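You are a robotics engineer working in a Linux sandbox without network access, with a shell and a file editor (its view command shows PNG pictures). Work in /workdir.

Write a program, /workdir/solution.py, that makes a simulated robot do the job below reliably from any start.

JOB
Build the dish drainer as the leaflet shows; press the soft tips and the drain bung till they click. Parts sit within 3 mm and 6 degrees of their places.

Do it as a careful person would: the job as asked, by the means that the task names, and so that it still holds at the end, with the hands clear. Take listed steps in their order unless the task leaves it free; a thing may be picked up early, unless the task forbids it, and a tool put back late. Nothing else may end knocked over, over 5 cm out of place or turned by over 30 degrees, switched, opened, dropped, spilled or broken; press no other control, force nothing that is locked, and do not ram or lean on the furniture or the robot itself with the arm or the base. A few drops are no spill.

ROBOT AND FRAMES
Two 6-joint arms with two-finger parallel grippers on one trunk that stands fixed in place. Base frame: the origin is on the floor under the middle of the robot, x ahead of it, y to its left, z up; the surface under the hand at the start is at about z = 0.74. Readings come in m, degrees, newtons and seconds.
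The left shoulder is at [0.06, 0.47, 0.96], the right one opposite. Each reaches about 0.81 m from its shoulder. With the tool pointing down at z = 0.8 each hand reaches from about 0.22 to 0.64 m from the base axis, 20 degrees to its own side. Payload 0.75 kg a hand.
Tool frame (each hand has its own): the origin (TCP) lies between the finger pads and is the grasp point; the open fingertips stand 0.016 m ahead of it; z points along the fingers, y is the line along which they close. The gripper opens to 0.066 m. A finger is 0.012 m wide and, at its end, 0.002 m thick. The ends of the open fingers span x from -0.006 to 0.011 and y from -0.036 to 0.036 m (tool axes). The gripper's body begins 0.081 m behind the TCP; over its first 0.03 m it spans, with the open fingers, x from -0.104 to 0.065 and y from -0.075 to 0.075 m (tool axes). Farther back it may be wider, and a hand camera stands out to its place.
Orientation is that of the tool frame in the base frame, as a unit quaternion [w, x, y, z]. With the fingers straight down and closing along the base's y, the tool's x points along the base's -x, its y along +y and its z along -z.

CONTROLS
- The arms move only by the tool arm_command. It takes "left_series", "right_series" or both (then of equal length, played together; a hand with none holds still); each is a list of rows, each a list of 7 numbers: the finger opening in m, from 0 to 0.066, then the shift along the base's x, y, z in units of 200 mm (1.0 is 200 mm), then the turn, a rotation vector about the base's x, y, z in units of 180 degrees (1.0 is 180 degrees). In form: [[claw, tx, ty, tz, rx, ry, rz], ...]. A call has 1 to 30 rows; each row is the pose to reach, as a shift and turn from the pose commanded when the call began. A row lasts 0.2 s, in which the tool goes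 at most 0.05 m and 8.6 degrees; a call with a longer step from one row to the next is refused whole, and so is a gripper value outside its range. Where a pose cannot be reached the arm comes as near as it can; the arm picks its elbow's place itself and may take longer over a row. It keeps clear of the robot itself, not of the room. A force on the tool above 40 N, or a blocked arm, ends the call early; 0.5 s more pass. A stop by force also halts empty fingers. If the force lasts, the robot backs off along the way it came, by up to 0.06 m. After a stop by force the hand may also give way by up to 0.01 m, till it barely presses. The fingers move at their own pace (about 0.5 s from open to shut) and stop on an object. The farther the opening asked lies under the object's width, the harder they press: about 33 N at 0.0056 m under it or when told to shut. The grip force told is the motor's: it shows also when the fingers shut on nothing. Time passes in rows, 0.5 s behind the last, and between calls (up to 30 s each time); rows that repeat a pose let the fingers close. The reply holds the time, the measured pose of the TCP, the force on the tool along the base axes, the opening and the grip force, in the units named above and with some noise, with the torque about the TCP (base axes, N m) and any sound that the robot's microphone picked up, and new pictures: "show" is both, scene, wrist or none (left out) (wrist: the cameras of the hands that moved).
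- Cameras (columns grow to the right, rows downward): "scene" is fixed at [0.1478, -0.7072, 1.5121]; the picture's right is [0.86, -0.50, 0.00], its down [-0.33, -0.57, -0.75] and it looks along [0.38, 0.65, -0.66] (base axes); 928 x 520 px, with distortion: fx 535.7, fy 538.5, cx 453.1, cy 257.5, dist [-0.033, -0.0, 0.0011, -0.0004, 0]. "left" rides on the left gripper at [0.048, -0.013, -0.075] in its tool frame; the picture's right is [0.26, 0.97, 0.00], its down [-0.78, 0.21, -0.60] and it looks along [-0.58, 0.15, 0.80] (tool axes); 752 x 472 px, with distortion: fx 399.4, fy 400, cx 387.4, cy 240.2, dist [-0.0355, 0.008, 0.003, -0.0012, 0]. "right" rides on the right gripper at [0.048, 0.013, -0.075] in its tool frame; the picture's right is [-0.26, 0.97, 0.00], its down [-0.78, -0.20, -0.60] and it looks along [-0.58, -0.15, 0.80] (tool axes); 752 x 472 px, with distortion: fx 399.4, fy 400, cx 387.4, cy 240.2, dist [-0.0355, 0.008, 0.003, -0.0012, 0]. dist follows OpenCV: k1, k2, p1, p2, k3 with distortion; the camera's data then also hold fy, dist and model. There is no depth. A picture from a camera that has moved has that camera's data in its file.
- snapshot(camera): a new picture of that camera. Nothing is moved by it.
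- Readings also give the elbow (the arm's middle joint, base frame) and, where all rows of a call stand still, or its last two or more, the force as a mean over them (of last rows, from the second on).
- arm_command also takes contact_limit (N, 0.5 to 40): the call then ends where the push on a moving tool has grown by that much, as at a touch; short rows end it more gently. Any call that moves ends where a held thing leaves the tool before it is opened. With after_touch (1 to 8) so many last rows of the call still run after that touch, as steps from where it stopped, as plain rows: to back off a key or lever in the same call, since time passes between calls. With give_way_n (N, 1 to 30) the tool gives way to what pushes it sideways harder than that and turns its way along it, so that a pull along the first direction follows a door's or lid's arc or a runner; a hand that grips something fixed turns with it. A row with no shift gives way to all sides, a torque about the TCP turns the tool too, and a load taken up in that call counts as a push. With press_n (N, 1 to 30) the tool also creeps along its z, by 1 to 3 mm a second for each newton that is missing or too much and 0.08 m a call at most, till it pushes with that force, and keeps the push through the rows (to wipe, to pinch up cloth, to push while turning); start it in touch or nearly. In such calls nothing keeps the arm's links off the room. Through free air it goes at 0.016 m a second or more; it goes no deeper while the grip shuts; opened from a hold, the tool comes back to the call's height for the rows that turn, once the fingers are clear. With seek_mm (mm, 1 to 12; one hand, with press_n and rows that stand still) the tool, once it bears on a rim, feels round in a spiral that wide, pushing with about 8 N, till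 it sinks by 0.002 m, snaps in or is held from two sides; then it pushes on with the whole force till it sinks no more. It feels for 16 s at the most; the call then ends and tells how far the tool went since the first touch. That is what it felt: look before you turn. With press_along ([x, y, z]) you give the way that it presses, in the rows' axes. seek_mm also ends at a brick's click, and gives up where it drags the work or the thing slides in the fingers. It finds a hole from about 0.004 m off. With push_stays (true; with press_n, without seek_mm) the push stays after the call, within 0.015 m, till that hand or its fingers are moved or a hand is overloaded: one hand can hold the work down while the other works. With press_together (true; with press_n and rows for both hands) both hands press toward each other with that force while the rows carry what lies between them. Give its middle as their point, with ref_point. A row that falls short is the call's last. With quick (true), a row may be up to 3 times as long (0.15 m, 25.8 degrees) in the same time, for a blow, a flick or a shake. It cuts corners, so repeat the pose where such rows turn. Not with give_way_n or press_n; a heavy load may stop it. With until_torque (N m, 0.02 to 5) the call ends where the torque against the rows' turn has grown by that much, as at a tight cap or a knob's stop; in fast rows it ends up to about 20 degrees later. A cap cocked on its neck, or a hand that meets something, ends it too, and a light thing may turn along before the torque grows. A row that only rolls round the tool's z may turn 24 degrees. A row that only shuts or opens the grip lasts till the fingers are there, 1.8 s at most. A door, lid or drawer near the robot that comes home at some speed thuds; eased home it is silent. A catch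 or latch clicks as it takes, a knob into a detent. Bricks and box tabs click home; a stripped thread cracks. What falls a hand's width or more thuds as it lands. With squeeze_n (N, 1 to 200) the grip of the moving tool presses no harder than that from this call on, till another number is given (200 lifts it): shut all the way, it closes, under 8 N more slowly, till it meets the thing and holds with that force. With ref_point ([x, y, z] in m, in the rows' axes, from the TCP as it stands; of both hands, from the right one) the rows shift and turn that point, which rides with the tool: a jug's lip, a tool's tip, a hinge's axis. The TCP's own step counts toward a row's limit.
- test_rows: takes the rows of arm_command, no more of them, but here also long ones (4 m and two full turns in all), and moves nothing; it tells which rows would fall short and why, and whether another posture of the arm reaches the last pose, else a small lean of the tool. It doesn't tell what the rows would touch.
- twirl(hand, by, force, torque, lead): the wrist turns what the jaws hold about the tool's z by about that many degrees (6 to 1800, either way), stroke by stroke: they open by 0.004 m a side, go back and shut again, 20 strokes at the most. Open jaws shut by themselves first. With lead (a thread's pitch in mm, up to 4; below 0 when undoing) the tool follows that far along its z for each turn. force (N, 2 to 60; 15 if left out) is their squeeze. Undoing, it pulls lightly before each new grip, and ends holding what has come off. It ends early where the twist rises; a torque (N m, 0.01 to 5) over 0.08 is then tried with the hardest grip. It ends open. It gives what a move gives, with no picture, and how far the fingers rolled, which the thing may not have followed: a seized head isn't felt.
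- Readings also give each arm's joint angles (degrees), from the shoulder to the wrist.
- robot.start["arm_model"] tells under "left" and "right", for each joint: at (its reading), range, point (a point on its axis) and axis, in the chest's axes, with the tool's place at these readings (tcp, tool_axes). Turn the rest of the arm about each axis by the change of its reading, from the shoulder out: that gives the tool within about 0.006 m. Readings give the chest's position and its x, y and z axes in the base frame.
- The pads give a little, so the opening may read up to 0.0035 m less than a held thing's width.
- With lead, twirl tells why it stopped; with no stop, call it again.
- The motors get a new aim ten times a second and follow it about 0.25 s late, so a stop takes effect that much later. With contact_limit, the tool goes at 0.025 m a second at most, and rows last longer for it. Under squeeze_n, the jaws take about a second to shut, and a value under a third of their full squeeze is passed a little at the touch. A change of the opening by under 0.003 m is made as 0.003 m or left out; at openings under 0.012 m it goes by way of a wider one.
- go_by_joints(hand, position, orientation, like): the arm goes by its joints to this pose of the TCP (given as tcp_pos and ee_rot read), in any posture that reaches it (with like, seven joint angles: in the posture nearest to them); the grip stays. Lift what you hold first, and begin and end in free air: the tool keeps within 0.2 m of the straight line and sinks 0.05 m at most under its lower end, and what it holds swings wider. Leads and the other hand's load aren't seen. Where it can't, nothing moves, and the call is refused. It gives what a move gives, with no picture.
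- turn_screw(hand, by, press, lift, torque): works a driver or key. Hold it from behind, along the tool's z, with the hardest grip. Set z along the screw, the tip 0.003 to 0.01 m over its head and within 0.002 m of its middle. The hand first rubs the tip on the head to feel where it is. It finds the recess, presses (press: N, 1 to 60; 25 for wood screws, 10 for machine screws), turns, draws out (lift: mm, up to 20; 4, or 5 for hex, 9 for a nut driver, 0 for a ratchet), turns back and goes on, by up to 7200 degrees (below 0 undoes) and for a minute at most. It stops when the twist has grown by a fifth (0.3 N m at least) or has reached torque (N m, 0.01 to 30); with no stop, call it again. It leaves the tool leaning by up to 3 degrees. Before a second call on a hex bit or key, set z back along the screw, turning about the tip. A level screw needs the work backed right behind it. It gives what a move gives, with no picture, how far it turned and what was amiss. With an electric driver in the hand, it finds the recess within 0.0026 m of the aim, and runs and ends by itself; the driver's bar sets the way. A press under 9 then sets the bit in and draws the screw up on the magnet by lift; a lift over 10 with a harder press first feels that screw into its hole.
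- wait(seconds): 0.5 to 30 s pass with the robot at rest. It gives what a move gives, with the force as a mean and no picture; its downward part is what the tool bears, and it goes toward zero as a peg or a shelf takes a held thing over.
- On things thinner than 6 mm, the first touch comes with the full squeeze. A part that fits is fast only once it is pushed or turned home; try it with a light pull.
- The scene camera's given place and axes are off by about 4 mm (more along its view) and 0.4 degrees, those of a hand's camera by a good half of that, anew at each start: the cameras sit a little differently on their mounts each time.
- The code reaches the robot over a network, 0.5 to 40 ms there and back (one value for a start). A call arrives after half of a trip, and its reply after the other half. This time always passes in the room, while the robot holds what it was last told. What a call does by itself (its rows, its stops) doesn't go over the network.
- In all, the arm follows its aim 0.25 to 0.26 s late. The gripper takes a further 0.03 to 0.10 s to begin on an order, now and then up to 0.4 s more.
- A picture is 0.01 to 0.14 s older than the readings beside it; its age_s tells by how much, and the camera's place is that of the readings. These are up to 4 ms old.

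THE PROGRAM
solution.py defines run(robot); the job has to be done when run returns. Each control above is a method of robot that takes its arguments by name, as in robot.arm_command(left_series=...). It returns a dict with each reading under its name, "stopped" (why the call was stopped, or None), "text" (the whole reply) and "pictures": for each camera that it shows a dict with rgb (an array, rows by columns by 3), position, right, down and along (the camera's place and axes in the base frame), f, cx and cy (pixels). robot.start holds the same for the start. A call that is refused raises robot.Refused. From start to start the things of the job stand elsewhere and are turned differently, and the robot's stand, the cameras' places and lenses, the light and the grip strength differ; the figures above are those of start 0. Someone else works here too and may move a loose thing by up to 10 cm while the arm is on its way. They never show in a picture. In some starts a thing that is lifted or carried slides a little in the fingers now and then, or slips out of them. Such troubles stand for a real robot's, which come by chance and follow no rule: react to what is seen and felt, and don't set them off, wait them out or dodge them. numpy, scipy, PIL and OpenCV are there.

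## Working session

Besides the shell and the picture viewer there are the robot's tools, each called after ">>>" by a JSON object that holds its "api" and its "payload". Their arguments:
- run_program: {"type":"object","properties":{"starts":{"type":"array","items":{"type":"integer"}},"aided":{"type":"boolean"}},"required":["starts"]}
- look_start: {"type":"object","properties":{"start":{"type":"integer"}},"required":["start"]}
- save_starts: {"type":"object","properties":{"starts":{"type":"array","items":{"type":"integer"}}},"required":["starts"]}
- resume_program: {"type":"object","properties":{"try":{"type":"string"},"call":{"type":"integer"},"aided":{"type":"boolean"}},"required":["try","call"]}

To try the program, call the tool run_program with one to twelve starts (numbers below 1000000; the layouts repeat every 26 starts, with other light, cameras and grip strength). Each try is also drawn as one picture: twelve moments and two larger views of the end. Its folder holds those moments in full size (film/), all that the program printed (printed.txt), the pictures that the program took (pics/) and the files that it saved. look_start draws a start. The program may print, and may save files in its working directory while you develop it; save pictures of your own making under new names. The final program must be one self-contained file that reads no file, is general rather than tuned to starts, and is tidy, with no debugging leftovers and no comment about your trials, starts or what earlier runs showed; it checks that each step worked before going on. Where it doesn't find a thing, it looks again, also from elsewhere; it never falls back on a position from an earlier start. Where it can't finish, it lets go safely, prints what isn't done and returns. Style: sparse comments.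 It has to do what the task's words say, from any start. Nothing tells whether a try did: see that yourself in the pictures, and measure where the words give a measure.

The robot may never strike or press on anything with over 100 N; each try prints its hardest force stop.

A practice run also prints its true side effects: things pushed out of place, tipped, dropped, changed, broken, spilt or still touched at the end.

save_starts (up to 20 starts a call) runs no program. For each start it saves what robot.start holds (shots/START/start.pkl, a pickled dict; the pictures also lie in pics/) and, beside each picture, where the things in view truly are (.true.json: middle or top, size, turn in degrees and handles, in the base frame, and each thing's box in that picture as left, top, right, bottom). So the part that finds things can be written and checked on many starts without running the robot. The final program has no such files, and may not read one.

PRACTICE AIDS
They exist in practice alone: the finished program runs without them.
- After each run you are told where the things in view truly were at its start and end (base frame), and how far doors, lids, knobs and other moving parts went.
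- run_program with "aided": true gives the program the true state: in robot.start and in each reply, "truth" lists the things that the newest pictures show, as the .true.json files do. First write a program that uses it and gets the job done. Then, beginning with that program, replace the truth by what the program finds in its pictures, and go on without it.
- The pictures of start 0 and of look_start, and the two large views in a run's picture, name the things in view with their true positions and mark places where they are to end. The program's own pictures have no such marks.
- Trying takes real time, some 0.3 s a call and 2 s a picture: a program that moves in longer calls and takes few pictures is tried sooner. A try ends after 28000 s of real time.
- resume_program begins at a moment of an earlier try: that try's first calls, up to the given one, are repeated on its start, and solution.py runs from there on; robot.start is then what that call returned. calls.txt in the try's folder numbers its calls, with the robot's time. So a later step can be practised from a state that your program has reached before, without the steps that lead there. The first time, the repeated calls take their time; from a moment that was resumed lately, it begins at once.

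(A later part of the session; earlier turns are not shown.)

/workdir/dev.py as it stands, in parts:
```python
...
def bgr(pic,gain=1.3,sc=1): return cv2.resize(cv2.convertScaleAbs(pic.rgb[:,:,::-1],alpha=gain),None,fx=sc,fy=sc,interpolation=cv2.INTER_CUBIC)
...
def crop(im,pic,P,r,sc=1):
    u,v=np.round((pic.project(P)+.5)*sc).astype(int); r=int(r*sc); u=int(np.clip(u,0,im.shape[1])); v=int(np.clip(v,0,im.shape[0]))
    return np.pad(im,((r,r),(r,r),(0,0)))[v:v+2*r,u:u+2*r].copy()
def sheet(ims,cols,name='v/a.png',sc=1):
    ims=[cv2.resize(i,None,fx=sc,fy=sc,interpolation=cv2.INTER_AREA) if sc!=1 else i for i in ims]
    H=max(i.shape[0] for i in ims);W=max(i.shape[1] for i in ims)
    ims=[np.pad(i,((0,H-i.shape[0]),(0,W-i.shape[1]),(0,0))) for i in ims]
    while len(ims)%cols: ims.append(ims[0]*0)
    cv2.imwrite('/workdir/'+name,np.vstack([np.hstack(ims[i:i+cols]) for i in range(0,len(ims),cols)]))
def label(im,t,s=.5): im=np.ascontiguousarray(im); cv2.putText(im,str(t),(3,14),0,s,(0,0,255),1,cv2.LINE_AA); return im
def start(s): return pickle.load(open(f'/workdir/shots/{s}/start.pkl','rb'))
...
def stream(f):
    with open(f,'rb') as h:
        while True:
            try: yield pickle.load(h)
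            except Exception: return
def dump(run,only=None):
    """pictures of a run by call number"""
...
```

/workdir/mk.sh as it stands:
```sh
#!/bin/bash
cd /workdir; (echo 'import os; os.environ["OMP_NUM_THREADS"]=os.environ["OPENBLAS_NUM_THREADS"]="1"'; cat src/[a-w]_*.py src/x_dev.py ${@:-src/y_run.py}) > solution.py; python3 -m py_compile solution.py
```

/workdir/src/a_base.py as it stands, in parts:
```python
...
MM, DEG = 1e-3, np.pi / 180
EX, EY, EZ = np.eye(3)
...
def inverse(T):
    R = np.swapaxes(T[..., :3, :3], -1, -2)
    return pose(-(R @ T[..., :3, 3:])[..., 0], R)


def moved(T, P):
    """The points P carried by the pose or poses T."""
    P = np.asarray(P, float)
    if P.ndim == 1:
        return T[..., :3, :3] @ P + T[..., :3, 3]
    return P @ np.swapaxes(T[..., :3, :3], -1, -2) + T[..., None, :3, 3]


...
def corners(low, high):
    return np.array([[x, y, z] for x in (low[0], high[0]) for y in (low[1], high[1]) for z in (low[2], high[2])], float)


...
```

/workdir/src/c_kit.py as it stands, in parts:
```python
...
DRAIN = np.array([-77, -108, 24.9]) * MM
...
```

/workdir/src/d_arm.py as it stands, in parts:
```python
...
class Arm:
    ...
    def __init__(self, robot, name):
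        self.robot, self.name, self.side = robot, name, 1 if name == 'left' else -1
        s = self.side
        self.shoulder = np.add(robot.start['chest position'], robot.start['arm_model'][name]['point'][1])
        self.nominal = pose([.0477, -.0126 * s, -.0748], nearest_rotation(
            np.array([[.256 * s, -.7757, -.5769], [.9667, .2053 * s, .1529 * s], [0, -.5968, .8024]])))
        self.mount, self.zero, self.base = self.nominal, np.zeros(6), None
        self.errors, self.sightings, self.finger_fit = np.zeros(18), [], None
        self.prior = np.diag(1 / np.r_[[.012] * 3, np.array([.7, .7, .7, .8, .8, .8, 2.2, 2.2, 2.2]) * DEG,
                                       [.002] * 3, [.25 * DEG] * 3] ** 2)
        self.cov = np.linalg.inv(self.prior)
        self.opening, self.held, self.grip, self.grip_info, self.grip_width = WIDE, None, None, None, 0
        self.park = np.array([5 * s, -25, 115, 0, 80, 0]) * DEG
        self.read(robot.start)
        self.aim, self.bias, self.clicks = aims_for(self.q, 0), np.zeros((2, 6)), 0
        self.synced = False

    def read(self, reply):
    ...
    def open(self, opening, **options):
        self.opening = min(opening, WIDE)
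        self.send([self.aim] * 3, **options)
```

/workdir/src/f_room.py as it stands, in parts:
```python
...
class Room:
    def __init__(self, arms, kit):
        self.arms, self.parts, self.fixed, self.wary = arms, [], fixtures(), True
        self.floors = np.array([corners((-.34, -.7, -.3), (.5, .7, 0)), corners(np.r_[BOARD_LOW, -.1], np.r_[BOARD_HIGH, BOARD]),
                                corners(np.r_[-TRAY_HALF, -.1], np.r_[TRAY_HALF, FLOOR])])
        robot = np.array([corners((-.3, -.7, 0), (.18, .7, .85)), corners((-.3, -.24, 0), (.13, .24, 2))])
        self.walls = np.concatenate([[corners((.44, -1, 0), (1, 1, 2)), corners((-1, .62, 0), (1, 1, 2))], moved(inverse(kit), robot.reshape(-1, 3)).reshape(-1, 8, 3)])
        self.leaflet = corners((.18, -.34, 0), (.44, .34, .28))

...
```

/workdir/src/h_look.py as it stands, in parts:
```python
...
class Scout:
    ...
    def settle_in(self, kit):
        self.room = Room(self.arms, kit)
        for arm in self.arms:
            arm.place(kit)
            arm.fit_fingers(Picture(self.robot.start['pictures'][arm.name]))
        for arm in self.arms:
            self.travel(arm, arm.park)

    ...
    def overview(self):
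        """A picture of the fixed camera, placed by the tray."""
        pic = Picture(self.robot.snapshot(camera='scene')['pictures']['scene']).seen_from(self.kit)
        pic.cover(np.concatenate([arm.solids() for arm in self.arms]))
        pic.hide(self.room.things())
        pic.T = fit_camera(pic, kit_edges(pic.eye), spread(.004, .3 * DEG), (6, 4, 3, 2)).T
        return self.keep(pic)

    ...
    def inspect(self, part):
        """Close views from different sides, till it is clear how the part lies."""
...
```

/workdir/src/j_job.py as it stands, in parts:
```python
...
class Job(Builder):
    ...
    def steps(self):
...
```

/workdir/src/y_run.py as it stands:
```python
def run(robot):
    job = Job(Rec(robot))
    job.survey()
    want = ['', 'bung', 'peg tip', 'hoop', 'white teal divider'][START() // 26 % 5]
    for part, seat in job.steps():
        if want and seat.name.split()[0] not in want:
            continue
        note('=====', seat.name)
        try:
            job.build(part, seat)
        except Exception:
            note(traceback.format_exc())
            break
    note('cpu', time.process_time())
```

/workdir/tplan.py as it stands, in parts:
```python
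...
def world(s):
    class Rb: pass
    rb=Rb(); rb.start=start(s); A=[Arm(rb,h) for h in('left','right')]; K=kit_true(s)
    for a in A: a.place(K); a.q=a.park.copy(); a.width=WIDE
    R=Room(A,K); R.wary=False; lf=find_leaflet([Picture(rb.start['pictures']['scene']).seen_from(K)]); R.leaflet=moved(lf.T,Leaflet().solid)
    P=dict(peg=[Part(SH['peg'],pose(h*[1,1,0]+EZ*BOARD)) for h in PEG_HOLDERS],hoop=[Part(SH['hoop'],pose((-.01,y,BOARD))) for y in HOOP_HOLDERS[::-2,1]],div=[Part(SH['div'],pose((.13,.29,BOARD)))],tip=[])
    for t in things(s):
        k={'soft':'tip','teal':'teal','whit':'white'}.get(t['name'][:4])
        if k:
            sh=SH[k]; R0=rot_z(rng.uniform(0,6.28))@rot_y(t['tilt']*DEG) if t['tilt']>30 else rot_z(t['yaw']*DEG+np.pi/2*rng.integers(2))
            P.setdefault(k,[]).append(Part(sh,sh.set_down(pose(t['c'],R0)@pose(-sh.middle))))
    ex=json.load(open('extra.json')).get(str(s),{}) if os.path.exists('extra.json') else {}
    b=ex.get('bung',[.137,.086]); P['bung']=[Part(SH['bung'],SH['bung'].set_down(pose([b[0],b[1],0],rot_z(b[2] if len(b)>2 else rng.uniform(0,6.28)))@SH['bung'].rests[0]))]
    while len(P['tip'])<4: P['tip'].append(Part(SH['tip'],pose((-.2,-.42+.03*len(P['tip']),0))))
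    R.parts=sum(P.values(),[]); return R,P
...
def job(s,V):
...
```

```bash
cd /workdir && python3 - <<'E'
s=open('src/d_arm.py').read()
s=s.replace("""        self.park = np.array([5 * s, -25, 115, 0, 80, 0]) * DEG
""","""        self.park, self.aside = np.array([[5 * s, -25, 115, 0, 80, 0], [5 if s > 0 else -60, -22, 118, 0, 80, 0]]) * DEG
""")
open('src/d_arm.py','w').write(s)
s=open('src/f_room.py').read()
a=s.index("        robot = np.array"); b=s.index("        self.leaflet =")
s=s[:a]+'''        robot = np.array([corners((-.3, -.7, 0), (.18, .7, .85)), corners((-.3, -.24, 0), (.13, .24, 2)), corners(eye - .06, eye + .06)])
        self.walls = np.concatenate([[corners((.44, -1, 0), (1, 1, 2)), corners((-1, .62, 0), (1, 1, 2)), corners((-.34, -2, 0), (1, -.64, .16))],
                                     moved(inverse(kit), robot.reshape(-1, 3)).reshape(-1, 8, 3)])
'''+s[b:]
s=s.replace("def __init__(self, arms, kit):","def __init__(self, arms, kit, eye):")
open('src/f_room.py','w').write(s)
s=open('src/h_look.py').read()
s=s.replace("self.room = Room(self.arms, kit)","self.room = Room(self.arms, kit, np.array(self.robot.start['pictures']['scene']['position']))")
s=s.replace("""        for arm in self.arms:
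            self.travel(arm, arm.park)

    def travel""","""        self.stand_aside()

    def stand_aside(self):
        for arm in self.arms:
            if norm(arm.q - arm.aside) > .1:
                self.travel(arm, arm.aside)

    def travel""")
s=s.replace('''        """A picture of the fixed camera, placed by the tray."""
''','''        """A picture of the fixed camera, placed by the tray."""
        self.stand_aside()
''')
open('src/h_look.py','w').write(s)
s=open('tplan.py').read()
s=s.replace("R=Room(A,K)","R=Room(A,K,np.array(rb.start['pictures']['scene']['position']))")
open('tplan.py','w').write(s)
s=open('src/y_run.py').read()
s=s.replace("""    for part, seat in job.steps():
""","""    if not want:
        job.inspect(job.bung)
        return
    for part, seat in job.steps():
""")
open('src/y_run.py','w').write(s)
E
./mk.sh
```

```text
(no output)
```

>>> {"api": "run_program", "payload": {"starts": [9,14,18,20,34,36,60,78,112]}}

```text
start 9: the program ran to its end; ended at 78 s after 25 calls; force stops 0; side effects: none; picture: runs/013_start9/film.png
truly, at the start (base frame, m): plate hoop middle [0.518, 0.368, 0.798], turned -90.0 degrees; plate hoop middle [0.518, 0.332, 0.798], turned -90.0 degrees; plate hoop middle [0.518, 0.296, 0.798], turned -90.0 degrees; plate hoop middle [0.518, 0.26, 0.798], turned -90.0 degrees; plate hoop middle [0.518, 0.224, 0.798], turned -90.0 degrees; plate hoop middle [0.518, 0.188, 0.798], turned -90.0 degrees; bamboo peg middle [0.533, -0.202, 0.802], turned 90.0 degrees; bamboo peg middle [0.533, -0.252, 0.802], turned 90.0 degrees; bamboo peg middle [0.533, -0.302, 0.802], turned 90.0 degrees; bamboo peg middle [0.533, -0.352, 0.802], turned 90.0 degrees; white cutlery cup middle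 [0.63, -0.319, 0.794], turned 76.0 degrees; teal cutlery cup middle [0.608, -0.43, 0.782], turned -17.0 degrees; orange cup divider middle [0.658, 0.293, 0.803], turned -90.0 degrees; soft peg tip middle [0.398, -0.123, 0.75], turned 132.0 degrees; soft peg tip middle [0.397, -0.237, 0.75], turned 3.0 degrees; soft peg tip middle [0.569, -0.308, 0.762], turned 127.0 degrees
truly, at the end (base frame, m): plate hoop middle [0.518, 0.368, 0.798], turned -90.0 degrees; plate hoop middle [0.518, 0.332, 0.798], turned -90.0 degrees; plate hoop middle [0.518, 0.296, 0.798], turned -90.0 degrees; plate hoop middle [0.518, 0.26, 0.798], turned -90.0 degrees; plate hoop middle [0.518, 0.224, 0.798], turned -90.0 degrees; plate hoop middle [0.518, 0.188, 0.798], turned -90.0 degrees; bamboo peg middle [0.533, -0.202, 0.802], turned 90.0 degrees; bamboo peg middle [0.533, -0.252, 0.802], turned 90.0 degrees; bamboo peg middle [0.533, -0.302, 0.802], turned 90.0 degrees; bamboo peg middle [0.533, -0.352, 0.802], turned 90.0 degrees; white cutlery cup middle [0.63, -0.319, 0.794], turned 76.0 degrees; teal cutlery cup middle [0.608, -0.43, 0.782], turned -17.0 degrees; orange cup divider middle [0.658, 0.293, 0.803], turned -90.0 degrees; soft peg tip middle [0.398, -0.123, 0.75], turned 132.0 degrees; soft peg tip middle [0.397, -0.237, 0.75], turned 3.0 degrees; soft peg tip middle [0.569, -0.308, 0.762], turned 127.0 degrees

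start 14: the program ran to its end; ended at 79 s after 25 calls; force stops 0; side effects: none; picture: runs/013_start14/film.png
truly, at the start (base frame, m): plate hoop middle [0.568, 0.368, 0.798], turned -90.0 degrees; plate hoop middle [0.568, 0.332, 0.798], turned -90.0 degrees; plate hoop middle [0.568, 0.296, 0.798], turned -90.0 degrees; plate hoop middle [0.568, 0.26, 0.798], turned -90.0 degrees; plate hoop middle [0.568, 0.224, 0.798], turned -90.0 degrees; plate hoop middle [0.568, 0.188, 0.798], turned -90.0 degrees; bamboo peg middle [0.583, -0.202, 0.802], turned 90.0 degrees; bamboo peg middle [0.583, -0.252, 0.802], turned 90.0 degrees; bamboo peg middle [0.583, -0.302, 0.802], turned 90.0 degrees; bamboo peg middle [0.583, -0.352, 0.802], turned 90.0 degrees; white cutlery cup middle [0.748, -0.247, 0.794], turned -167.0 degrees; teal cutlery cup middle [0.649, -0.245, 0.794], turned 12.0 degrees; orange cup divider middle [0.708, 0.293, 0.803], turned -90.0 degrees; soft peg tip middle [0.448, -0.141, 0.75], turned -55.0 degrees; soft peg tip middle [0.518, -0.373, 0.762], turned 83.0 degrees; soft peg tip middle [0.465, -0.283, 0.762], turned 135.0 degrees
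truly, at the end (base frame, m): plate hoop middle [0.568, 0.368, 0.798], turned -90.0 degrees; plate hoop middle [0.568, 0.332, 0.798], turned -90.0 degrees; plate hoop middle [0.568, 0.296, 0.798], turned -90.0 degrees; plate hoop middle [0.568, 0.26, 0.798], turned -90.0 degrees; plate hoop middle [0.568, 0.224, 0.798], turned -90.0 degrees; plate hoop middle [0.568, 0.188, 0.798], turned -90.0 degrees; bamboo peg middle [0.583, -0.202, 0.802], turned 90.0 degrees; bamboo peg middle [0.583, -0.252, 0.802], turned 90.0 degrees; bamboo peg middle [0.583, -0.302, 0.802], turned 90.0 degrees; bamboo peg middle [0.583, -0.352, 0.802], turned 90.0 degrees; white cutlery cup middle [0.748, -0.247, 0.794], turned -167.0 degrees; teal cutlery cup middle [0.649, -0.245, 0.794], turned 12.0 degrees; orange cup divider middle [0.708, 0.293, 0.803], turned -90.0 degrees; soft peg tip middle [0.448, -0.141, 0.75], turned -55.0 degrees; soft peg tip middle [0.518, -0.373, 0.762], turned 83.0 degrees; soft peg tip middle [0.465, -0.283, 0.762], turned 135.0 degrees

start 18: the program ran to its end; ended at 80 s after 25 calls; force stops 0; side effects: none; picture: runs/013_start18/film.png
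truly, at the start (base frame, m): plate hoop middle [0.568, 0.418, 0.798], turned -90.0 degrees; plate hoop middle [0.568, 0.382, 0.798], turned -90.0 degrees; plate hoop middle [0.568, 0.346, 0.798], turned -90.0 degrees; plate hoop middle [0.568, 0.31, 0.798], turned -90.0 degrees; plate hoop middle [0.568, 0.274, 0.798], turned -90.0 degrees; plate hoop middle [0.568, 0.238, 0.798], turned -90.0 degrees; bamboo peg middle [0.583, -0.152, 0.802], turned 90.0 degrees; bamboo peg middle [0.583, -0.202, 0.802], turned 90.0 degrees; bamboo peg middle [0.583, -0.252, 0.802], turned 90.0 degrees; bamboo peg middle [0.583, -0.302, 0.802], turned 90.0 degrees; white cutlery cup middle [0.76, -0.258, 0.794], turned 6.0 degrees; teal cutlery cup middle [0.725, -0.119, 0.794], turned -9.0 degrees; orange cup divider middle [0.708, 0.343, 0.803], turned -90.0 degrees; soft peg tip middle [0.551, -0.242, 0.762], turned -159.0 degrees; soft peg tip middle [0.626, -0.254, 0.762], turned 178.0 degrees; soft peg tip middle [0.494, -0.264, 0.762], turned 14.0 degrees
truly, at the end (base frame, m): plate hoop middle [0.568, 0.418, 0.798], turned -90.0 degrees; plate hoop middle [0.568, 0.382, 0.798], turned -90.0 degrees; plate hoop middle [0.568, 0.346, 0.798], turned -90.0 degrees; plate hoop middle [0.568, 0.31, 0.798], turned -90.0 degrees; plate hoop middle [0.568, 0.274, 0.798], turned -90.0 degrees; plate hoop middle [0.568, 0.238, 0.798], turned -90.0 degrees; bamboo peg middle [0.583, -0.152, 0.802], turned 90.0 degrees; bamboo peg middle [0.583, -0.202, 0.802], turned 90.0 degrees; bamboo peg middle [0.583, -0.252, 0.802], turned 90.0 degrees; bamboo peg middle [0.583, -0.302, 0.802], turned 90.0 degrees; white cutlery cup middle [0.76, -0.258, 0.794], turned 6.0 degrees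; teal cutlery cup middle [0.725, -0.119, 0.794], turned -9.0 degrees; orange cup divider middle [0.708, 0.343, 0.803], turned -90.0 degrees; soft peg tip middle [0.551, -0.242, 0.762], turned -159.0 degrees; soft peg tip middle [0.626, -0.254, 0.762], turned 178.0 degrees; soft peg tip middle [0.494, -0.264, 0.762], turned 14.0 degrees

start 20: the program ran to its end; ended at 82 s after 25 calls; force stops 0; side effects: none; picture: runs/013_start20/film.png
truly, at the start (base frame, m): plate hoop middle [0.518, 0.368, 0.798], turned -90.0 degrees; plate hoop middle [0.518, 0.332, 0.798], turned -90.0 degrees; plate hoop middle [0.518, 0.296, 0.798], turned -90.0 degrees; plate hoop middle [0.518, 0.26, 0.798], turned -90.0 degrees; plate hoop middle [0.518, 0.224, 0.798], turned -90.0 degrees; plate hoop middle [0.518, 0.188, 0.798], turned -90.0 degrees; bamboo peg middle [0.533, -0.202, 0.802], turned 90.0 degrees; bamboo peg middle [0.533, -0.252, 0.802], turned 90.0 degrees; bamboo peg middle [0.533, -0.302, 0.802], turned 90.0 degrees; bamboo peg middle [0.533, -0.352, 0.802], turned 90.0 degrees; white cutlery cup middle [0.624, -0.213, 0.794], turned -13.0 degrees; teal cutlery cup middle [0.676, -0.392, 0.794], turned 36.0 degrees; orange cup divider middle [0.658, 0.293, 0.803], turned -90.0 degrees; soft peg tip middle [0.414, -0.251, 0.762], turned -18.0 degrees; soft peg tip middle [0.437, -0.359, 0.762], turned -148.0 degrees; soft peg tip middle [0.362, -0.201, 0.749], turned -5.0 degrees
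truly, at the end (base frame, m): plate hoop middle [0.518, 0.368, 0.798], turned -90.0 degrees; plate hoop middle [0.518, 0.332, 0.798], turned -90.0 degrees; plate hoop middle [0.518, 0.296, 0.798], turned -90.0 degrees; plate hoop middle [0.518, 0.26, 0.798], turned -90.0 degrees; plate hoop middle [0.518, 0.224, 0.798], turned -90.0 degrees; plate hoop middle [0.518, 0.188, 0.798], turned -90.0 degrees; bamboo peg middle [0.533, -0.202, 0.802], turned 90.0 degrees; bamboo peg middle [0.533, -0.252, 0.802], turned 90.0 degrees; bamboo peg middle [0.533, -0.302, 0.802], turned 90.0 degrees; white cutlery cup middle [0.624, -0.213, 0.794], turned -13.0 degrees; teal cutlery cup middle [0.676, -0.392, 0.794], turned 36.0 degrees; orange cup divider middle [0.658, 0.293, 0.803], turned -90.0 degrees; soft peg tip middle [0.437, -0.359, 0.762], turned -148.0 degrees; soft peg tip middle [0.362, -0.201, 0.749], turned -5.0 degrees; soft peg tip middle [0.567, -0.232, 0.762], turned -84.0 degrees; orange drain bung middle [0.726, 0.288, 0.761], turned 118.0 degrees

start 34: the program ran to its end; ended at 188 s after 85 calls; force stops 1, the hardest at 52 N; side effects: none; picture: runs/013_start34/film.png
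truly, at the start (base frame, m): plate hoop middle [0.518, 0.368, 0.798], turned -90.0 degrees; plate hoop middle [0.518, 0.332, 0.798], turned -90.0 degrees; plate hoop middle [0.518, 0.296, 0.798], turned -90.0 degrees; plate hoop middle [0.518, 0.26, 0.798], turned -90.0 degrees; plate hoop middle [0.518, 0.224, 0.798], turned -90.0 degrees; plate hoop middle [0.518, 0.188, 0.798], turned -90.0 degrees; bamboo peg middle [0.533, -0.202, 0.802], turned 90.0 degrees; bamboo peg middle [0.533, -0.252, 0.802], turned 90.0 degrees; bamboo peg middle [0.533, -0.302, 0.802], turned 90.0 degrees; bamboo peg middle [0.533, -0.352, 0.802], turned 90.0 degrees; white cutlery cup middle [0.656, -0.196, 0.794], turned -175.0 degrees; teal cutlery cup middle [0.665, -0.384, 0.794], turned -113.0 degrees; orange cup divider middle [0.658, 0.293, 0.803], turned -90.0 degrees; soft peg tip middle [0.565, -0.318, 0.762], turned -9.0 degrees; soft peg tip middle [0.561, -0.385, 0.762], turned 84.0 degrees; soft peg tip middle [0.574, -0.264, 0.762], turned -36.0 degrees
truly, at the end (base frame, m): plate hoop middle [0.518, 0.368, 0.798], turned -90.0 degrees; plate hoop middle [0.518, 0.332, 0.798], turned -90.0 degrees; plate hoop middle [0.518, 0.296, 0.798], turned -90.0 degrees; plate hoop middle [0.518, 0.26, 0.798], turned -90.0 degrees; plate hoop middle [0.518, 0.224, 0.798], turned -90.0 degrees; plate hoop middle [0.518, 0.188, 0.798], turned -90.0 degrees; bamboo peg middle [0.533, -0.202, 0.802], turned 90.0 degrees; bamboo peg middle [0.533, -0.252, 0.802], turned 90.0 degrees; bamboo peg middle [0.533, -0.302, 0.802], turned 90.0 degrees; bamboo peg middle [0.533, -0.352, 0.802], turned 90.0 degrees; white cutlery cup middle [0.656, -0.196, 0.794], turned -175.0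 degrees; teal cutlery cup middle [0.665, -0.384, 0.794], turned -113.0 degrees; orange cup divider middle [0.658, 0.293, 0.803], turned -90.0 degrees; soft peg tip middle [0.565, -0.318, 0.762], turned -9.0 degrees; soft peg tip middle [0.561, -0.385, 0.762], turned 84.0 degrees; soft peg tip middle [0.574, -0.264, 0.762], turned -36.0 degrees

start 36: the program ran to its end; ended at 180 s after 82 calls; force stops 1, the hardest at 51 N; side effects: none; picture: runs/013_start36/film.png
truly, at the start (base frame, m): plate hoop middle [0.518, 0.368, 0.798], turned -90.0 degrees; plate hoop middle [0.518, 0.332, 0.798], turned -90.0 degrees; plate hoop middle [0.518, 0.296, 0.798], turned -90.0 degrees; plate hoop middle [0.518, 0.26, 0.798], turned -90.0 degrees; plate hoop middle [0.518, 0.224, 0.798], turned -90.0 degrees; plate hoop middle [0.518, 0.188, 0.798], turned -90.0 degrees; bamboo peg middle [0.533, -0.202, 0.802], turned 90.0 degrees; bamboo peg middle [0.533, -0.252, 0.802], turned 90.0 degrees; bamboo peg middle [0.533, -0.302, 0.802], turned 90.0 degrees; bamboo peg middle [0.533, -0.352, 0.802], turned 90.0 degrees; white cutlery cup middle [0.614, -0.27, 0.794], turned -104.0 degrees; teal cutlery cup middle [0.611, -0.373, 0.794], turned -164.0 degrees; orange cup divider middle [0.658, 0.293, 0.803], turned -90.0 degrees; soft peg tip middle [0.432, -0.249, 0.762], turned -96.0 degrees; soft peg tip middle [0.417, -0.362, 0.762], turned 108.0 degrees; soft peg tip middle [0.495, -0.21, 0.762], turned 54.0 degrees
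truly, at the end (base frame, m): plate hoop middle [0.518, 0.368, 0.798], turned -90.0 degrees; plate hoop middle [0.518, 0.332, 0.798], turned -90.0 degrees; plate hoop middle [0.518, 0.296, 0.798], turned -90.0 degrees; plate hoop middle [0.518, 0.26, 0.798], turned -90.0 degrees; plate hoop middle [0.518, 0.224, 0.798], turned -90.0 degrees; plate hoop middle [0.518, 0.188, 0.798], turned -90.0 degrees; bamboo peg middle [0.533, -0.202, 0.802], turned 90.0 degrees; bamboo peg middle [0.533, -0.252, 0.802], turned 90.0 degrees; bamboo peg middle [0.533, -0.302, 0.802], turned 90.0 degrees; bamboo peg middle [0.533, -0.352, 0.802], turned 90.0 degrees; white cutlery cup middle [0.614, -0.27, 0.794], turned -104.0 degrees; teal cutlery cup middle [0.611, -0.373, 0.794], turned -164.0 degrees; orange cup divider middle [0.658, 0.293, 0.803], turned -90.0 degrees; soft peg tip middle [0.432, -0.249, 0.762], turned -96.0 degrees; soft peg tip middle [0.417, -0.362, 0.762], turned 108.0 degrees; soft peg tip middle [0.495, -0.21, 0.762], turned 54.0 degrees

start 60: the program ran to its end; ended at 189 s after 99 calls; force stops 0; side effects: drainer peg2 is still touched; picture: runs/013_start60/film.png
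truly, at the start (base frame, m): plate hoop middle [0.518, 0.368, 0.798], turned -90.0 degrees; plate hoop middle [0.518, 0.332, 0.798], turned -90.0 degrees; plate hoop middle [0.518, 0.296, 0.798], turned -90.0 degrees; plate hoop middle [0.518, 0.26, 0.798], turned -90.0 degrees; plate hoop middle [0.518, 0.224, 0.798], turned -90.0 degrees; plate hoop middle [0.518, 0.188, 0.798], turned -90.0 degrees; bamboo peg middle [0.533, -0.202, 0.802], turned 90.0 degrees; bamboo peg middle [0.533, -0.252, 0.802], turned 90.0 degrees; bamboo peg middle [0.533, -0.302, 0.802], turned 90.0 degrees; bamboo peg middle [0.533, -0.352, 0.802], turned 90.0 degrees; white cutlery cup middle [0.656, -0.196, 0.794], turned -175.0 degrees; teal cutlery cup middle [0.665, -0.384, 0.794], turned -113.0 degrees; orange cup divider middle [0.658, 0.293, 0.803], turned -90.0 degrees; soft peg tip middle [0.565, -0.318, 0.762], turned -9.0 degrees; soft peg tip middle [0.561, -0.385, 0.762], turned 84.0 degrees; soft peg tip middle [0.574, -0.264, 0.762], turned -36.0 degrees
truly, at the end (base frame, m): plate hoop middle [0.518, 0.368, 0.798], turned -90.0 degrees; plate hoop middle [0.518, 0.332, 0.798], turned -90.0 degrees; plate hoop middle [0.518, 0.296, 0.798], turned -90.0 degrees; plate hoop middle [0.518, 0.26, 0.798], turned -90.0 degrees; plate hoop middle [0.518, 0.224, 0.798], turned -90.0 degrees; plate hoop middle [0.518, 0.188, 0.798], turned -90.0 degrees; bamboo peg middle [0.596, 0.071, 0.808], turned 134.0 degrees; bamboo peg middle [0.596, 0.019, 0.808], turned 166.0 degrees; bamboo peg middle [0.382, 0.005, 0.949], turned 150.0 degrees; bamboo peg middle [0.533, -0.352, 0.802], turned 90.0 degrees; white cutlery cup middle [0.656, -0.196, 0.794], turned -175.0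 degrees; teal cutlery cup middle [0.665, -0.384, 0.794], turned -113.0 degrees; orange cup divider middle [0.658, 0.293, 0.803], turned -90.0 degrees; soft peg tip middle [0.565, -0.318, 0.762], turned -9.0 degrees; soft peg tip middle [0.561, -0.385, 0.762], turned 84.0 degrees; soft peg tip middle [0.574, -0.264, 0.762], turned -36.0 degrees

start 78: the program ran to its end; ended at 337 s after 211 calls; force stops 0; side effects: none; picture: runs/013_start78/film.png
truly, at the start (base frame, m): plate hoop middle [0.518, 0.368, 0.798], turned -90.0 degrees; plate hoop middle [0.518, 0.332, 0.798], turned -90.0 degrees; plate hoop middle [0.518, 0.296, 0.798], turned -90.0 degrees; plate hoop middle [0.518, 0.26, 0.798], turned -90.0 degrees; plate hoop middle [0.518, 0.224, 0.798], turned -90.0 degrees; plate hoop middle [0.518, 0.188, 0.798], turned -90.0 degrees; bamboo peg middle [0.533, -0.202, 0.802], turned 90.0 degrees; bamboo peg middle [0.533, -0.252, 0.802], turned 90.0 degrees; bamboo peg middle [0.533, -0.302, 0.802], turned 90.0 degrees; bamboo peg middle [0.533, -0.352, 0.802], turned 90.0 degrees; white cutlery cup middle [0.628, -0.432, 0.788], turned -73.0 degrees; teal cutlery cup middle [0.659, -0.251, 0.794], turned 108.0 degrees; orange cup divider middle [0.658, 0.293, 0.803], turned -90.0 degrees; soft peg tip middle [0.361, -0.362, 0.75], turned -105.0 degrees; soft peg tip middle [0.397, -0.266, 0.75], turned -93.0 degrees; soft peg tip middle [0.48, -0.232, 0.762], turned 151.0 degrees
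truly, at the end (base frame, m): plate hoop middle [0.506, -0.032, 0.804], turned -90.0 degrees; plate hoop middle [0.506, -0.001, 0.804], turned -90.0 degrees; plate hoop middle [0.506, 0.032, 0.804], turned -90.0 degrees; plate hoop middle [0.506, 0.066, 0.804], turned -90.0 degrees; plate hoop middle [0.506, 0.096, 0.804], turned -90.0 degrees; plate hoop middle [0.506, 0.13, 0.804], turned -90.0 degrees; bamboo peg middle [0.533, -0.202, 0.802], turned 90.0 degrees; bamboo peg middle [0.533, -0.252, 0.802], turned 90.0 degrees; bamboo peg middle [0.533, -0.302, 0.802], turned 90.0 degrees; bamboo peg middle [0.533, -0.352, 0.802], turned 90.0 degrees; white cutlery cup middle [0.628, -0.432, 0.788], turned -73.0 degrees; teal cutlery cup middle [0.659, -0.251, 0.794], turned 108.0 degrees; orange cup divider middle [0.658, 0.293, 0.803], turned -90.0 degrees; soft peg tip middle [0.361, -0.362, 0.75], turned -105.0 degrees; soft peg tip middle [0.397, -0.266, 0.75], turned -93.0 degrees; soft peg tip middle [0.48, -0.232, 0.762], turned 151.0 degrees

start 112: the program ran to its end; ended at 195 s after 92 calls; force stops 0; side effects: none; picture: runs/013_start112/film.png
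truly, at the start (base frame, m): plate hoop middle [0.518, 0.368, 0.798], turned -90.0 degrees; plate hoop middle [0.518, 0.332, 0.798], turned -90.0 degrees; plate hoop middle [0.518, 0.296, 0.798], turned -90.0 degrees; plate hoop middle [0.518, 0.26, 0.798], turned -90.0 degrees; plate hoop middle [0.518, 0.224, 0.798], turned -90.0 degrees; plate hoop middle [0.518, 0.188, 0.798], turned -90.0 degrees; bamboo peg middle [0.533, -0.202, 0.802], turned 90.0 degrees; bamboo peg middle [0.533, -0.252, 0.802], turned 90.0 degrees; bamboo peg middle [0.533, -0.302, 0.802], turned 90.0 degrees; bamboo peg middle [0.533, -0.352, 0.802], turned 90.0 degrees; white cutlery cup middle [0.656, -0.196, 0.794], turned -175.0 degrees; teal cutlery cup middle [0.665, -0.384, 0.794], turned -113.0 degrees; orange cup divider middle [0.658, 0.293, 0.803], turned -90.0 degrees; soft peg tip middle [0.565, -0.318, 0.762], turned -9.0 degrees; soft peg tip middle [0.561, -0.385, 0.762], turned 84.0 degrees; soft peg tip middle [0.574, -0.264, 0.762], turned -36.0 degrees
truly, at the end (base frame, m): plate hoop middle [0.518, 0.368, 0.798], turned -90.0 degrees; plate hoop middle [0.518, 0.332, 0.798], turned -90.0 degrees; plate hoop middle [0.518, 0.296, 0.798], turned -90.0 degrees; plate hoop middle [0.518, 0.26, 0.798], turned -90.0 degrees; plate hoop middle [0.518, 0.224, 0.798], turned -90.0 degrees; plate hoop middle [0.518, 0.188, 0.798], turned -90.0 degrees; bamboo peg middle [0.533, -0.202, 0.802], turned 90.0 degrees; bamboo peg middle [0.533, -0.252, 0.802], turned 90.0 degrees; bamboo peg middle [0.533, -0.302, 0.802], turned 90.0 degrees; bamboo peg middle [0.533, -0.352, 0.802], turned 90.0 degrees; white cutlery cup middle [0.58, -0.105, 0.8], turned 179.0 degrees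; teal cutlery cup middle [0.51, -0.105, 0.8], turned -91.0 degrees; orange cup divider middle [0.658, 0.293, 0.803], turned -90.0 degrees; soft peg tip middle [0.565, -0.318, 0.762], turned -9.0 degrees; soft peg tip middle [0.561, -0.385, 0.762], turned 84.0 degrees; soft peg tip middle [0.574, -0.264, 0.762], turned -36.0 degrees
```

```bash
cd /workdir; grep -h "inspect bung" runs/013_start{9,14,18,20}/log.txt; f(){ sed -n '/=====/,$p' runs/013_start$1/log.txt | grep -vE "travel|  look|settle" | cut -c1-200; }; f 34; echo; f 36 | tail -32
```

```text
25 78|   inspect bung [173.15 254.46  21.79] [-0.98 -0.19 -0.  ] share 0.81 rival 0.54 1
25 79|   inspect bung [157.35 217.53  21.91] [-0.93  0.38  0.01] share 0.97 rival 0.54 1
25 80|   inspect bung [103.99 261.61  21.7 ] [-0.98  0.22 -0.02] share 0.88 rival 0.51 1
25 82|   inspect bung [197.32 284.88  22.51] [-0.84 -0.53 -0.05] share 0.64 rival 0.45 1
23 65| ===== bung
25 77|   inspect bung [-86.88 291.58  22.13] [-0.48  0.88  0.03] share 0.93 rival 0.42 1
25 77| PICK bung left 9.8 [ -10.55   28.3   130.28 -102.07   32.03  154.98] [ 0.71  0.   -0.71] [-11.67   0.    25.92]
27 88|   confirm bung share 0.79 support 33 [-0.27  0.61  0.46 -3.5   1.6  -0.54]
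33 96|  grasp bung left width 15.8 [ 1.55 -0.78  1.87 -0.18 -0.48  0.05]
35 99| NEXT lay 7.2
38 112|   measure bung share 1.00 support 15 [-2.54 -0.21 -0.48  0.44 -0.97  0.42] [1.13 0.53 0.98 1.68 2.49 1.77]
42 118|  lay bung left [-1.15  0.58  1.14 -0.12 -0.05  0.36]
46 123| PICK bung right 3.8 [ 62.57  62.23  52.27  20.08  34.16 146.6 ] [-0.82  0.   -0.57] [-9.34  0.   28.7 ]
49 133|   confirm bung share 0.98 support 45 [ 0.33  0.57  1.78 -2.39  0.37  1.31]
58 144|  grasp bung right width 15.8 [-0.4  -1.31 -1.02 -0.6   0.    0.54]
60 148| NEXT seat 1.2
63 160|   measure bung share 0.82 support 51 [ 0.29  0.11  1.19 -0.29 -0.25  0.5 ] [0.14 0.15 0.28 1.68 1.06 1.3 ]
69 168|  sink 7.8 height 7.8 [-0.39  0.21] 0 0.0165
70 169|  sink 4.8 height 5.9 [-0.56  0.37] 0 0.0165
71 171|  sink 1.8 height 2.7 [0.38 0.01] 0 0.0165
72 172|  sink 0.0 height 2.5 [1.11 0.86] 0 0.0165
73 173|  sink force 4 [-2.6, -4.8, 9.3] None height 1.6 [0.62 0.37] 0 0.0166
74 174|  sink force 8 [3.0, 1.5, 11.6] None height 1.4 [0.21 0.32] 0 0.0165
75 176|  sink force 12 [1.2, 1.4, 16.2] None height 1.1 [-0.23  0.63] 0 0.0166
76 177|  sink force 16 [6.7, 1.2, 20.0] None height -0.3 [-1.22  0.26] 0 0.0166
77 178|  sink force 20 [8.5, 4.6, 20.5] None height -3.5 [-3.95  0.09] 0 0.0166
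78 180|  sink force 24 [8.8, 5.6, 28.0] None height -4.8 [-5.43  0.05] 0 0.0168
79 181|  sink force 28 [7.7, 3.0, 34.1] None height -4.9 [-5.56 -0.01] 0 0.0168
80 182| !! stopped in row 3 (right hand): the force on the tool passed its limit at 52 N (the readings are from after the stop); the commanded pose is now the measured one {'heard': 'pop'}
80 182|  sink force 32 [-0.2, -0.2, 1.5] stopped in row 3 (right hand): the force on the tool passed its limit at 52 N (the readings are from after the stop); the commanded pose is now the measured on
85 188|  check bung share 0.72 support 20 [-0.32 -0.05  3.31 -0.07 -0.74  0.04] [0.58 0.84 0.57 2.21 1.71 2.5 ]
85 188| cpu 19.848881402

23 66| ===== bung
25 80|   inspect bung [-137.79  -17.92    9.62] [ 0.98 -0.17 -0.  ] share 0.85 rival 0.50 1
25 80| PICK bung right 8.1 [51.83 53.52 62.2   5.53 58.97 61.43] [-1.  0. -0.] [-10.5    0.    19.75]
27 91|   confirm bung share 0.91 support 41 [-0.54  0.3   1.66 -0.45  0.22 -0.07]
36 102|  grasp bung right width 15.9 [-1.3  -1.63  1.24 -0.    0.3  -0.01]
38 106| NEXT lay 6.5
40 114|   measure bung share 0.98 support 26 [ 0.26  0.13 -1.63 -0.08  1.14  0.08] [0.21 0.22 1.09 1.95 2.91 1.04]
42 118|  lay bung right [ 0.17  0.74  1.6   0.38 -0.1  -0.02]
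46 123| PICK bung right 3.4 [54.4  47.83 82.66  0.58 82.64 -3.88] [-0.82  0.   -0.57] [-9.34  0.   28.7 ]
48 126|   confirm bung share 0.98 support 43 [ 1.36  1.05  1.55  2.26 -1.3   0.09]
53 133|  grasp bung right width 15.9 [-0.32 -1.06 -0.47  0.06 -0.19 -0.1 ]
55 136| NEXT seat 1.8
58 148|   measure bung share 0.86 support 56 [ 2.89 -0.03  3.32 -0.07  2.03  0.31] [0.12 0.15 0.24 1.68 0.99 1.27]
61 154|   measure bung share 0.81 support 48 [-0.08  0.02  0.02  0.09  0.03 -0.19] [0.11 0.13 0.25 1.71 0.75 1.21]
67 161|  sink 7.8 height 7.0 [-0.16 -1.17] 0 0.0165
68 162|  sink 4.8 height 5.5 [-0.2  -0.21] 0 0.0165
69 164|  sink 1.8 height 5.1 [1.16 0.17] 0 0.0165
70 165|  sink force 4 [-1.0, -1.1, 5.7] None height 2.6 [ 0.04 -0.39] 0 0.0165
71 166|  sink force 8 [0.5, 2.2, 11.8] None height 1.5 [-0.43 -0.2 ] 0 0.0165
72 168|  sink force 12 [2.8, -0.3, 14.9] None height 0.7 [-1.01  0.16] 0 0.0165
73 169|  sink force 16 [6.9, 8.6, 16.2] None height -1.4 [-2.07  0.08] 0 0.0165
74 170|  sink force 20 [5.3, 3.4, 23.9] None height -3.8 [-3.71 -0.04] 0 0.0165
75 172|  sink force 24 [4.7, 1.6, 27.8] None height -7.4 [-6.55 -0.34] 0 0.0165
76 173|  sink force 28 [0.9, -1.6, 36.8] None height -7.9 [-6.81 -0.  ] 0 0.0165
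77 174| !! stopped in row 4 (right hand): the force on the tool passed its limit at 51 N (the readings are from after the stop); the commanded pose is now the measured one {'heard': 'pop'}
77 174|  sink force 32 [-3.3, -4.4, 2.7] stopped in row 4 (right hand): the force on the tool passed its limit at 51 N (the readings are from after the stop); the commanded pose is now the measured on
82 180|  check bung share 0.62 support 15 [-0.88  0.34  4.28 -0.5  -1.37  0.  ] [0.54 0.95 0.59 2.4  1.87 2.5 ]
82 180| cpu 20.16872643
```

```bash
cd /workdir && sed -n '/=====/,$p' runs/013_start60/log.txt | cut -c1-170 | sed -E 's/(settle \[[^]]*\]).*/\1/' | head -48; tail -22 runs/013_start60/log.txt | cut -c1-200; tail -16 runs/013_start112/log.txt | cut -c1-200
```

```text
23 67| ===== peg 2
23 67| PICK peg right 1.8 [ 46.35  39.39  99.41 -92.2   54.16 130.62] [-0.91  0.   -0.42] [-4.9   1.31 91.68]
23 67|   travel right 1 1.0 [ 51.29  34.47 104.42 -88.46  57.39 130.64]
25 81|   look right doubt 2.3 share 0.92 support 26 [-0.11 -0.02 -0.09 -0.02 -0.02 -0.01]
25 81|   confirm peg share 0.98 support 79 [ 0.29 -0.08  0.44  0.17  0.55 -0.  ]
26 82|    settle [0.52 1.37 0.38]
27 83|    settle [0.91 1.47 0.68]
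28 84|    settle [-0.68 -0.86 -0.29]
29 86|    settle [-0.99 -1.93  0.66]
30 87|    settle [0.54 0.72 0.26]
31 88|    settle [0.38 0.3  1.79]
32 90|    settle [ 0.57  0.39 -0.72]
35 93|  grasp peg right width 8.6 [-0.03 -0.59 -0.62 -0.32  0.26 -0.07]
37 97| NEXT seat 1.3
37 97|   travel right 2 1.0 [ 49.37  62.88  40.25 -53.15  23.18  57.91]
39 101|   look right doubt 1.6 share 0.00 support 0 [-0. -0.  0. -0.  0.  0.]
39 101|   travel left 1 1.0 [-21.81  53.16  52.56 -40.69  65.83  63.79]
40 104|   look left doubt 1.4 share 0.88 support 321 [-0.5   1.11 -0.62 -0.01 -0.05 -0.06]
40 104|   measure peg share 0.93 support 117 [-0.11  1.24 -0.97 -0.46 -0.51  0.81] [0.1  0.24 0.12 1.78 0.16 0.87]
41 106|    settle [ 0.49 -1.51  3.74]
42 107|    settle [1.08 0.29 3.03]
43 108|    settle [-0.56  0.54 -1.03]
44 110|    settle [ 0.02  0.89 -0.44]
46 112|  sink 19.4 height 22.8 [2.06 0.12] 0 0.0086
47 114|  sink force 4 [-2.1, -2.8, 3.8] None height 15.1 [-1.64 -0.16] 0 0.0086
48 115|  sink force 8 [-3.4, -6.7, 9.1] None height -0.3 [-5.21 -1.99] 0 0.0086
53 121|   look left doubt 1.0 share 0.84 support 298 [-0.18  0.02  0.45 -0.02  0.   -0.06]
53 121|  check peg 2 share 0.82 support 88 [-0.    0.16 -0.62  0.07  0.03  0.  ] [0.3  0.86 0.42 0.82 0.27 2.5 ]
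53 121| ===== peg 3
53 121| PICK peg right 1.0 [ 39.    34.9   93.29 -57.49  51.71 104.98] [-0.71  0.   -0.71] [-2.45  1.41 93.07]
53 121|   travel right 1 1.0 [ 42.8   29.72  95.38 -54.47  55.94 103.79]
55 125|   look right doubt 1.3 share 1.00 support 35 [-0.17  0.28  0.03  0.02 -0.06  0.03]
55 125|   confirm peg share 0.97 support 85 [ 0.28  0.03  0.22  0.23  0.12 -0.  ]
56 126|    settle [0.79 1.72 0.2 ]
57 128|    settle [1.49 0.63 0.87]
58 129|    settle [-0.18 -0.51  0.43]
59 130|    settle [-0.78 -0.79 -1.3 ]
60 131|    settle [ 0.67  0.56 -1.38]
61 133|    settle [-0.85 -0.71 -0.9 ]
62 134|    settle [-0.47 -0.43 -0.41]
64 136|  grasp peg right width 8.6 [ 0.22  0.18  0.97 -0.05 -0.23 -0.08]
66 140| NEXT seat 0.5
66 140|   travel right 2 1.0 [41.   57.82 38.99  5.88 39.22 -9.46]
68 144|   look right doubt 1.4 share 0.89 support 40 [-0.01  0.17  0.27  0.03 -0.01  0.01]
68 144|   travel left 1 1.0 [-23.23  49.87  53.89 -40.06  66.26  61.13]
69 146|   look left doubt 0.9 share 0.93 support 286 [-0.21 -0.14  0.16 -0.03  0.07 -0.01]
69 146|   measure peg share 0.94 support 107 [-0.78  0.2  -1.59 -0.17 -0.04  0.1 ] [0.22 0.18 0.15 1.41 0.26 1.39]
70 147|    settle [-1.58 -1.11  1.28]
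  File "solution.py", line 1978, in run
    job.build(part, seat)
    ~~~~~~~~~^^^^^^^^^^^^
  File "solution.py", line 1919, in build
    self.take(room.other(holder), part, *how[1:])
    ~~~~~~~~~^^^^^^^^^^^^^^^^^^^^^^^^^^^^^^^^^^^^
  File "solution.py", line 1713, in take
    self.travel(arm, arm.solve(backed(part.T @ grasp, LEAD)), .002 if giver else .012)
    ~~~~~~~~~~~^^^^^^^^^^^^^^^^^^^^^^^^^^^^^^^^^^^^^^^^^^^^^^^^^^^^^^^^^^^^^^^^^^^^^^^
  File "solution.py", line 1521, in travel
    path, pace = room.path(arm, q, opening, berth=berth), 1.
                 ~~~~~~~~~^^^^^^^^^^^^^^^^^^^^^^^^^^^^^^
  File "solution.py", line 1250, in path
    spare = np.minimum(self.clearance(arm, ends, opening, **options) - .003, margin)
                       ~~~~~~~~~~~~~~^^^^^^^^^^^^^^^^^^^^^^^^^^^^^^^
  File "solution.py", line 1238, in clearance
    d, j = tree.query(P, 3, distance_upper_bound=r.max() + .04)
           ~~~~~~~~~~^^^^^^^^^^^^^^^^^^^^^^^^^^^^^^^^^^^^^^^^^^
  File "scipy/spatial/_ckdtree.pyx", line 794, in scipy.spatial._ckdtree.cKDTree.query
ValueError: 'x' must be finite, check for nan or inf values

99 189| cpu 14.822336629
84 185|  sink 5.0 height 6.0 [0.42 1.84] 0 0.0509
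85 186|  sink 1.4 height 2.6 [0.   2.29] 0 0.0509
86 187|  sink 0.0 height 1.7 [0.19 2.23] 0 0.0509
87 189|  sink force 4 [-2.6, -4.0, 7.4] None height -0.1 [-0.46  2.2 ] 0 0.0509
92 195|   look left doubt 1.0 share 0.86 support 158 [-0.03  0.19  0.03 -0.05  0.01 -0.01]
92 195|  check teal cup share 0.80 support 89 [ 0.24 -1.25 -0.96  1.04  0.02  0.9 ] [0.5  0.63 0.15 0.27 0.27 1.21]
92 195| ===== divider
92 195| Traceback (most recent call last):
  File "solution.py", line 1978, in run
    job.build(part, seat)
    ~~~~~~~~~^^^^^^^^^^^^
  File "solution.py", line 1903, in build
    raise Trouble(f'the {part.shape.name} cannot be taken')
<run_path>.Trouble: the divider cannot be taken

92 195| cpu 17.113141012
```

```bash
cd /workdir && cat > t.py <<'E'
from dev import *
for s in (34,36,60,78,112):
    for n,(name,kw,r) in enumerate(stream('runs/013_start%d/replies.pkl'%s)):
        if r.get('heard'): print(s,n,r['heard'],r['right_width'],r['right_grip_force'])
print(r.keys()); 
for n,(name,kw,r) in enumerate(stream('runs/013_start34/replies.pkl')):
    if n in(79,80): print(r['text'][:1200])
ims=[]
for s,ns in((34,(62,63,85)),(36,(60,61,82))):
    D=dump('013_start%d'%s); print(list(D)[-5:])
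    for n in list(D)[-3:]:
        p=D[n]; ims.append(label(crop(bgr(p,1.5,3),p,DRAIN+EZ*.015,70,3),n))
sheet(ims,3)
E
python3 t.py
```

```text
34 73 snap 0.0166 26.7
34 80 pop 0.0166 26.9
34 82 snap 0.0298 0.0
36 71 snap 0.0165 27.2
36 77 pop 0.0165 27.1
36 79 snap 0.0306 0.4
dict_keys(['stopped', 'text', 'time', 'left_tcp_pos', 'left_ee_rot', 'left_wrist_force', 'left_mean force', 'left_ft_torque', 'left_width', 'left_grip_force', 'left_joint angles', 'left_elbow', 'right_tcp_pos', 'right_ee_rot', 'right_wrist_force', 'right_mean force', 'right_ft_torque', 'right_width', 'right_grip_force', 'right_joint angles', 'right_elbow', "left joints allow a turn about the tool's z of", 'chest position', 'chest axes', 'pictures'])
time: 181.0
left_tcp_pos: [0.4599, -0.0403, 0.8175]
left_ee_rot: [0.509, 0.814, -0.251, 0.123]
left_wrist_force: [-3.0, 2.4, 3.2]
left_ft_torque: [-0.05, 0.03, -0.05]
left_width: 0.0299
left_grip_force: 0.1
left_joint angles: [39.0, 55.9, 0.0, 68.8, 84.1, 46.9, 125.5]
left_elbow: [0.2791, 0.2932, 1.0791]
right_tcp_pos: [0.448, -0.1135, 0.7859]
right_ee_rot: [0.442, -0.09, 0.891, 0.052]
right_wrist_force: [7.7, 3.0, 34.1]
right_ft_torque: [-0.43, -1.23, -0.01]
right_width: 0.0168
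right_grip_force: 27.3
right_joint angles: [54.2, 38.5, 0.0, 108.4, -107.7, 33.8, 140.1]
right_elbow: [0.197, -0.2809, 1.158]
right joints allow a turn about the tool's z of: [30.0, -310.0]
chest position: [-0.0003, 0.0005, 0.9601]
chest axes: [[1.0, 0.0, 0.0004], [0.0, 1.0, -0.0003], [-0.0004, 0.0003, 1.0]]
time: 182.1
left_tcp_pos: [0.4598, -0.0402, 0.8173]
left_ee_rot: [0.509, 0.814, -0.252, 0.124]
left_wrist_force: [2.4, -0.7, -0.6]
left_ft_torque: [-0.16, 0.14, -0.07]
left_width: 0.0299
left_grip_force: 0.0
left_joint angles: [39.0, 55.9, 0.0, 68.8, 84.0, 46.9, 125.5]
left_elbow: [0.2791, 0.2932, 1.0791]
right_tcp_pos: [0.4477, -0.1134, 0.786]
right_ee_rot: [0.442, -0.092, 0.891, 0.052]
right_wrist_force: [-0.2, -0.2, 1.5]
right_ft_torque: [0.0, 0.27, 0.22]
right_width: 0.0166
right_grip_force: 26.9
right_joint angles: [54.1, 38.5, 0.0, 108.4, -107.5, 33.7, 139.8]
right_elbow: [0.197, -0.2809, 1.158]
right joints allow a turn about the tool's z of: [30.0, -310.0]
chest position: [-0.0, 0.0003, 0.9601]
chest axes: [[1.0, 0.0, 0.0001], [0.0, 1.0, 0.0], [-0.0001, 0.0, 1.0]]
heard: pop
stops so far: 1, the hardest at 52 N
stopped in row 3 (right hand): the force on the tool passed its limit at 52 N (the readings are from after the stop); the commanded pose is now the measured one
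[38, 49, 62, 63, 85]
[57, 58, 60, 61, 82]
```

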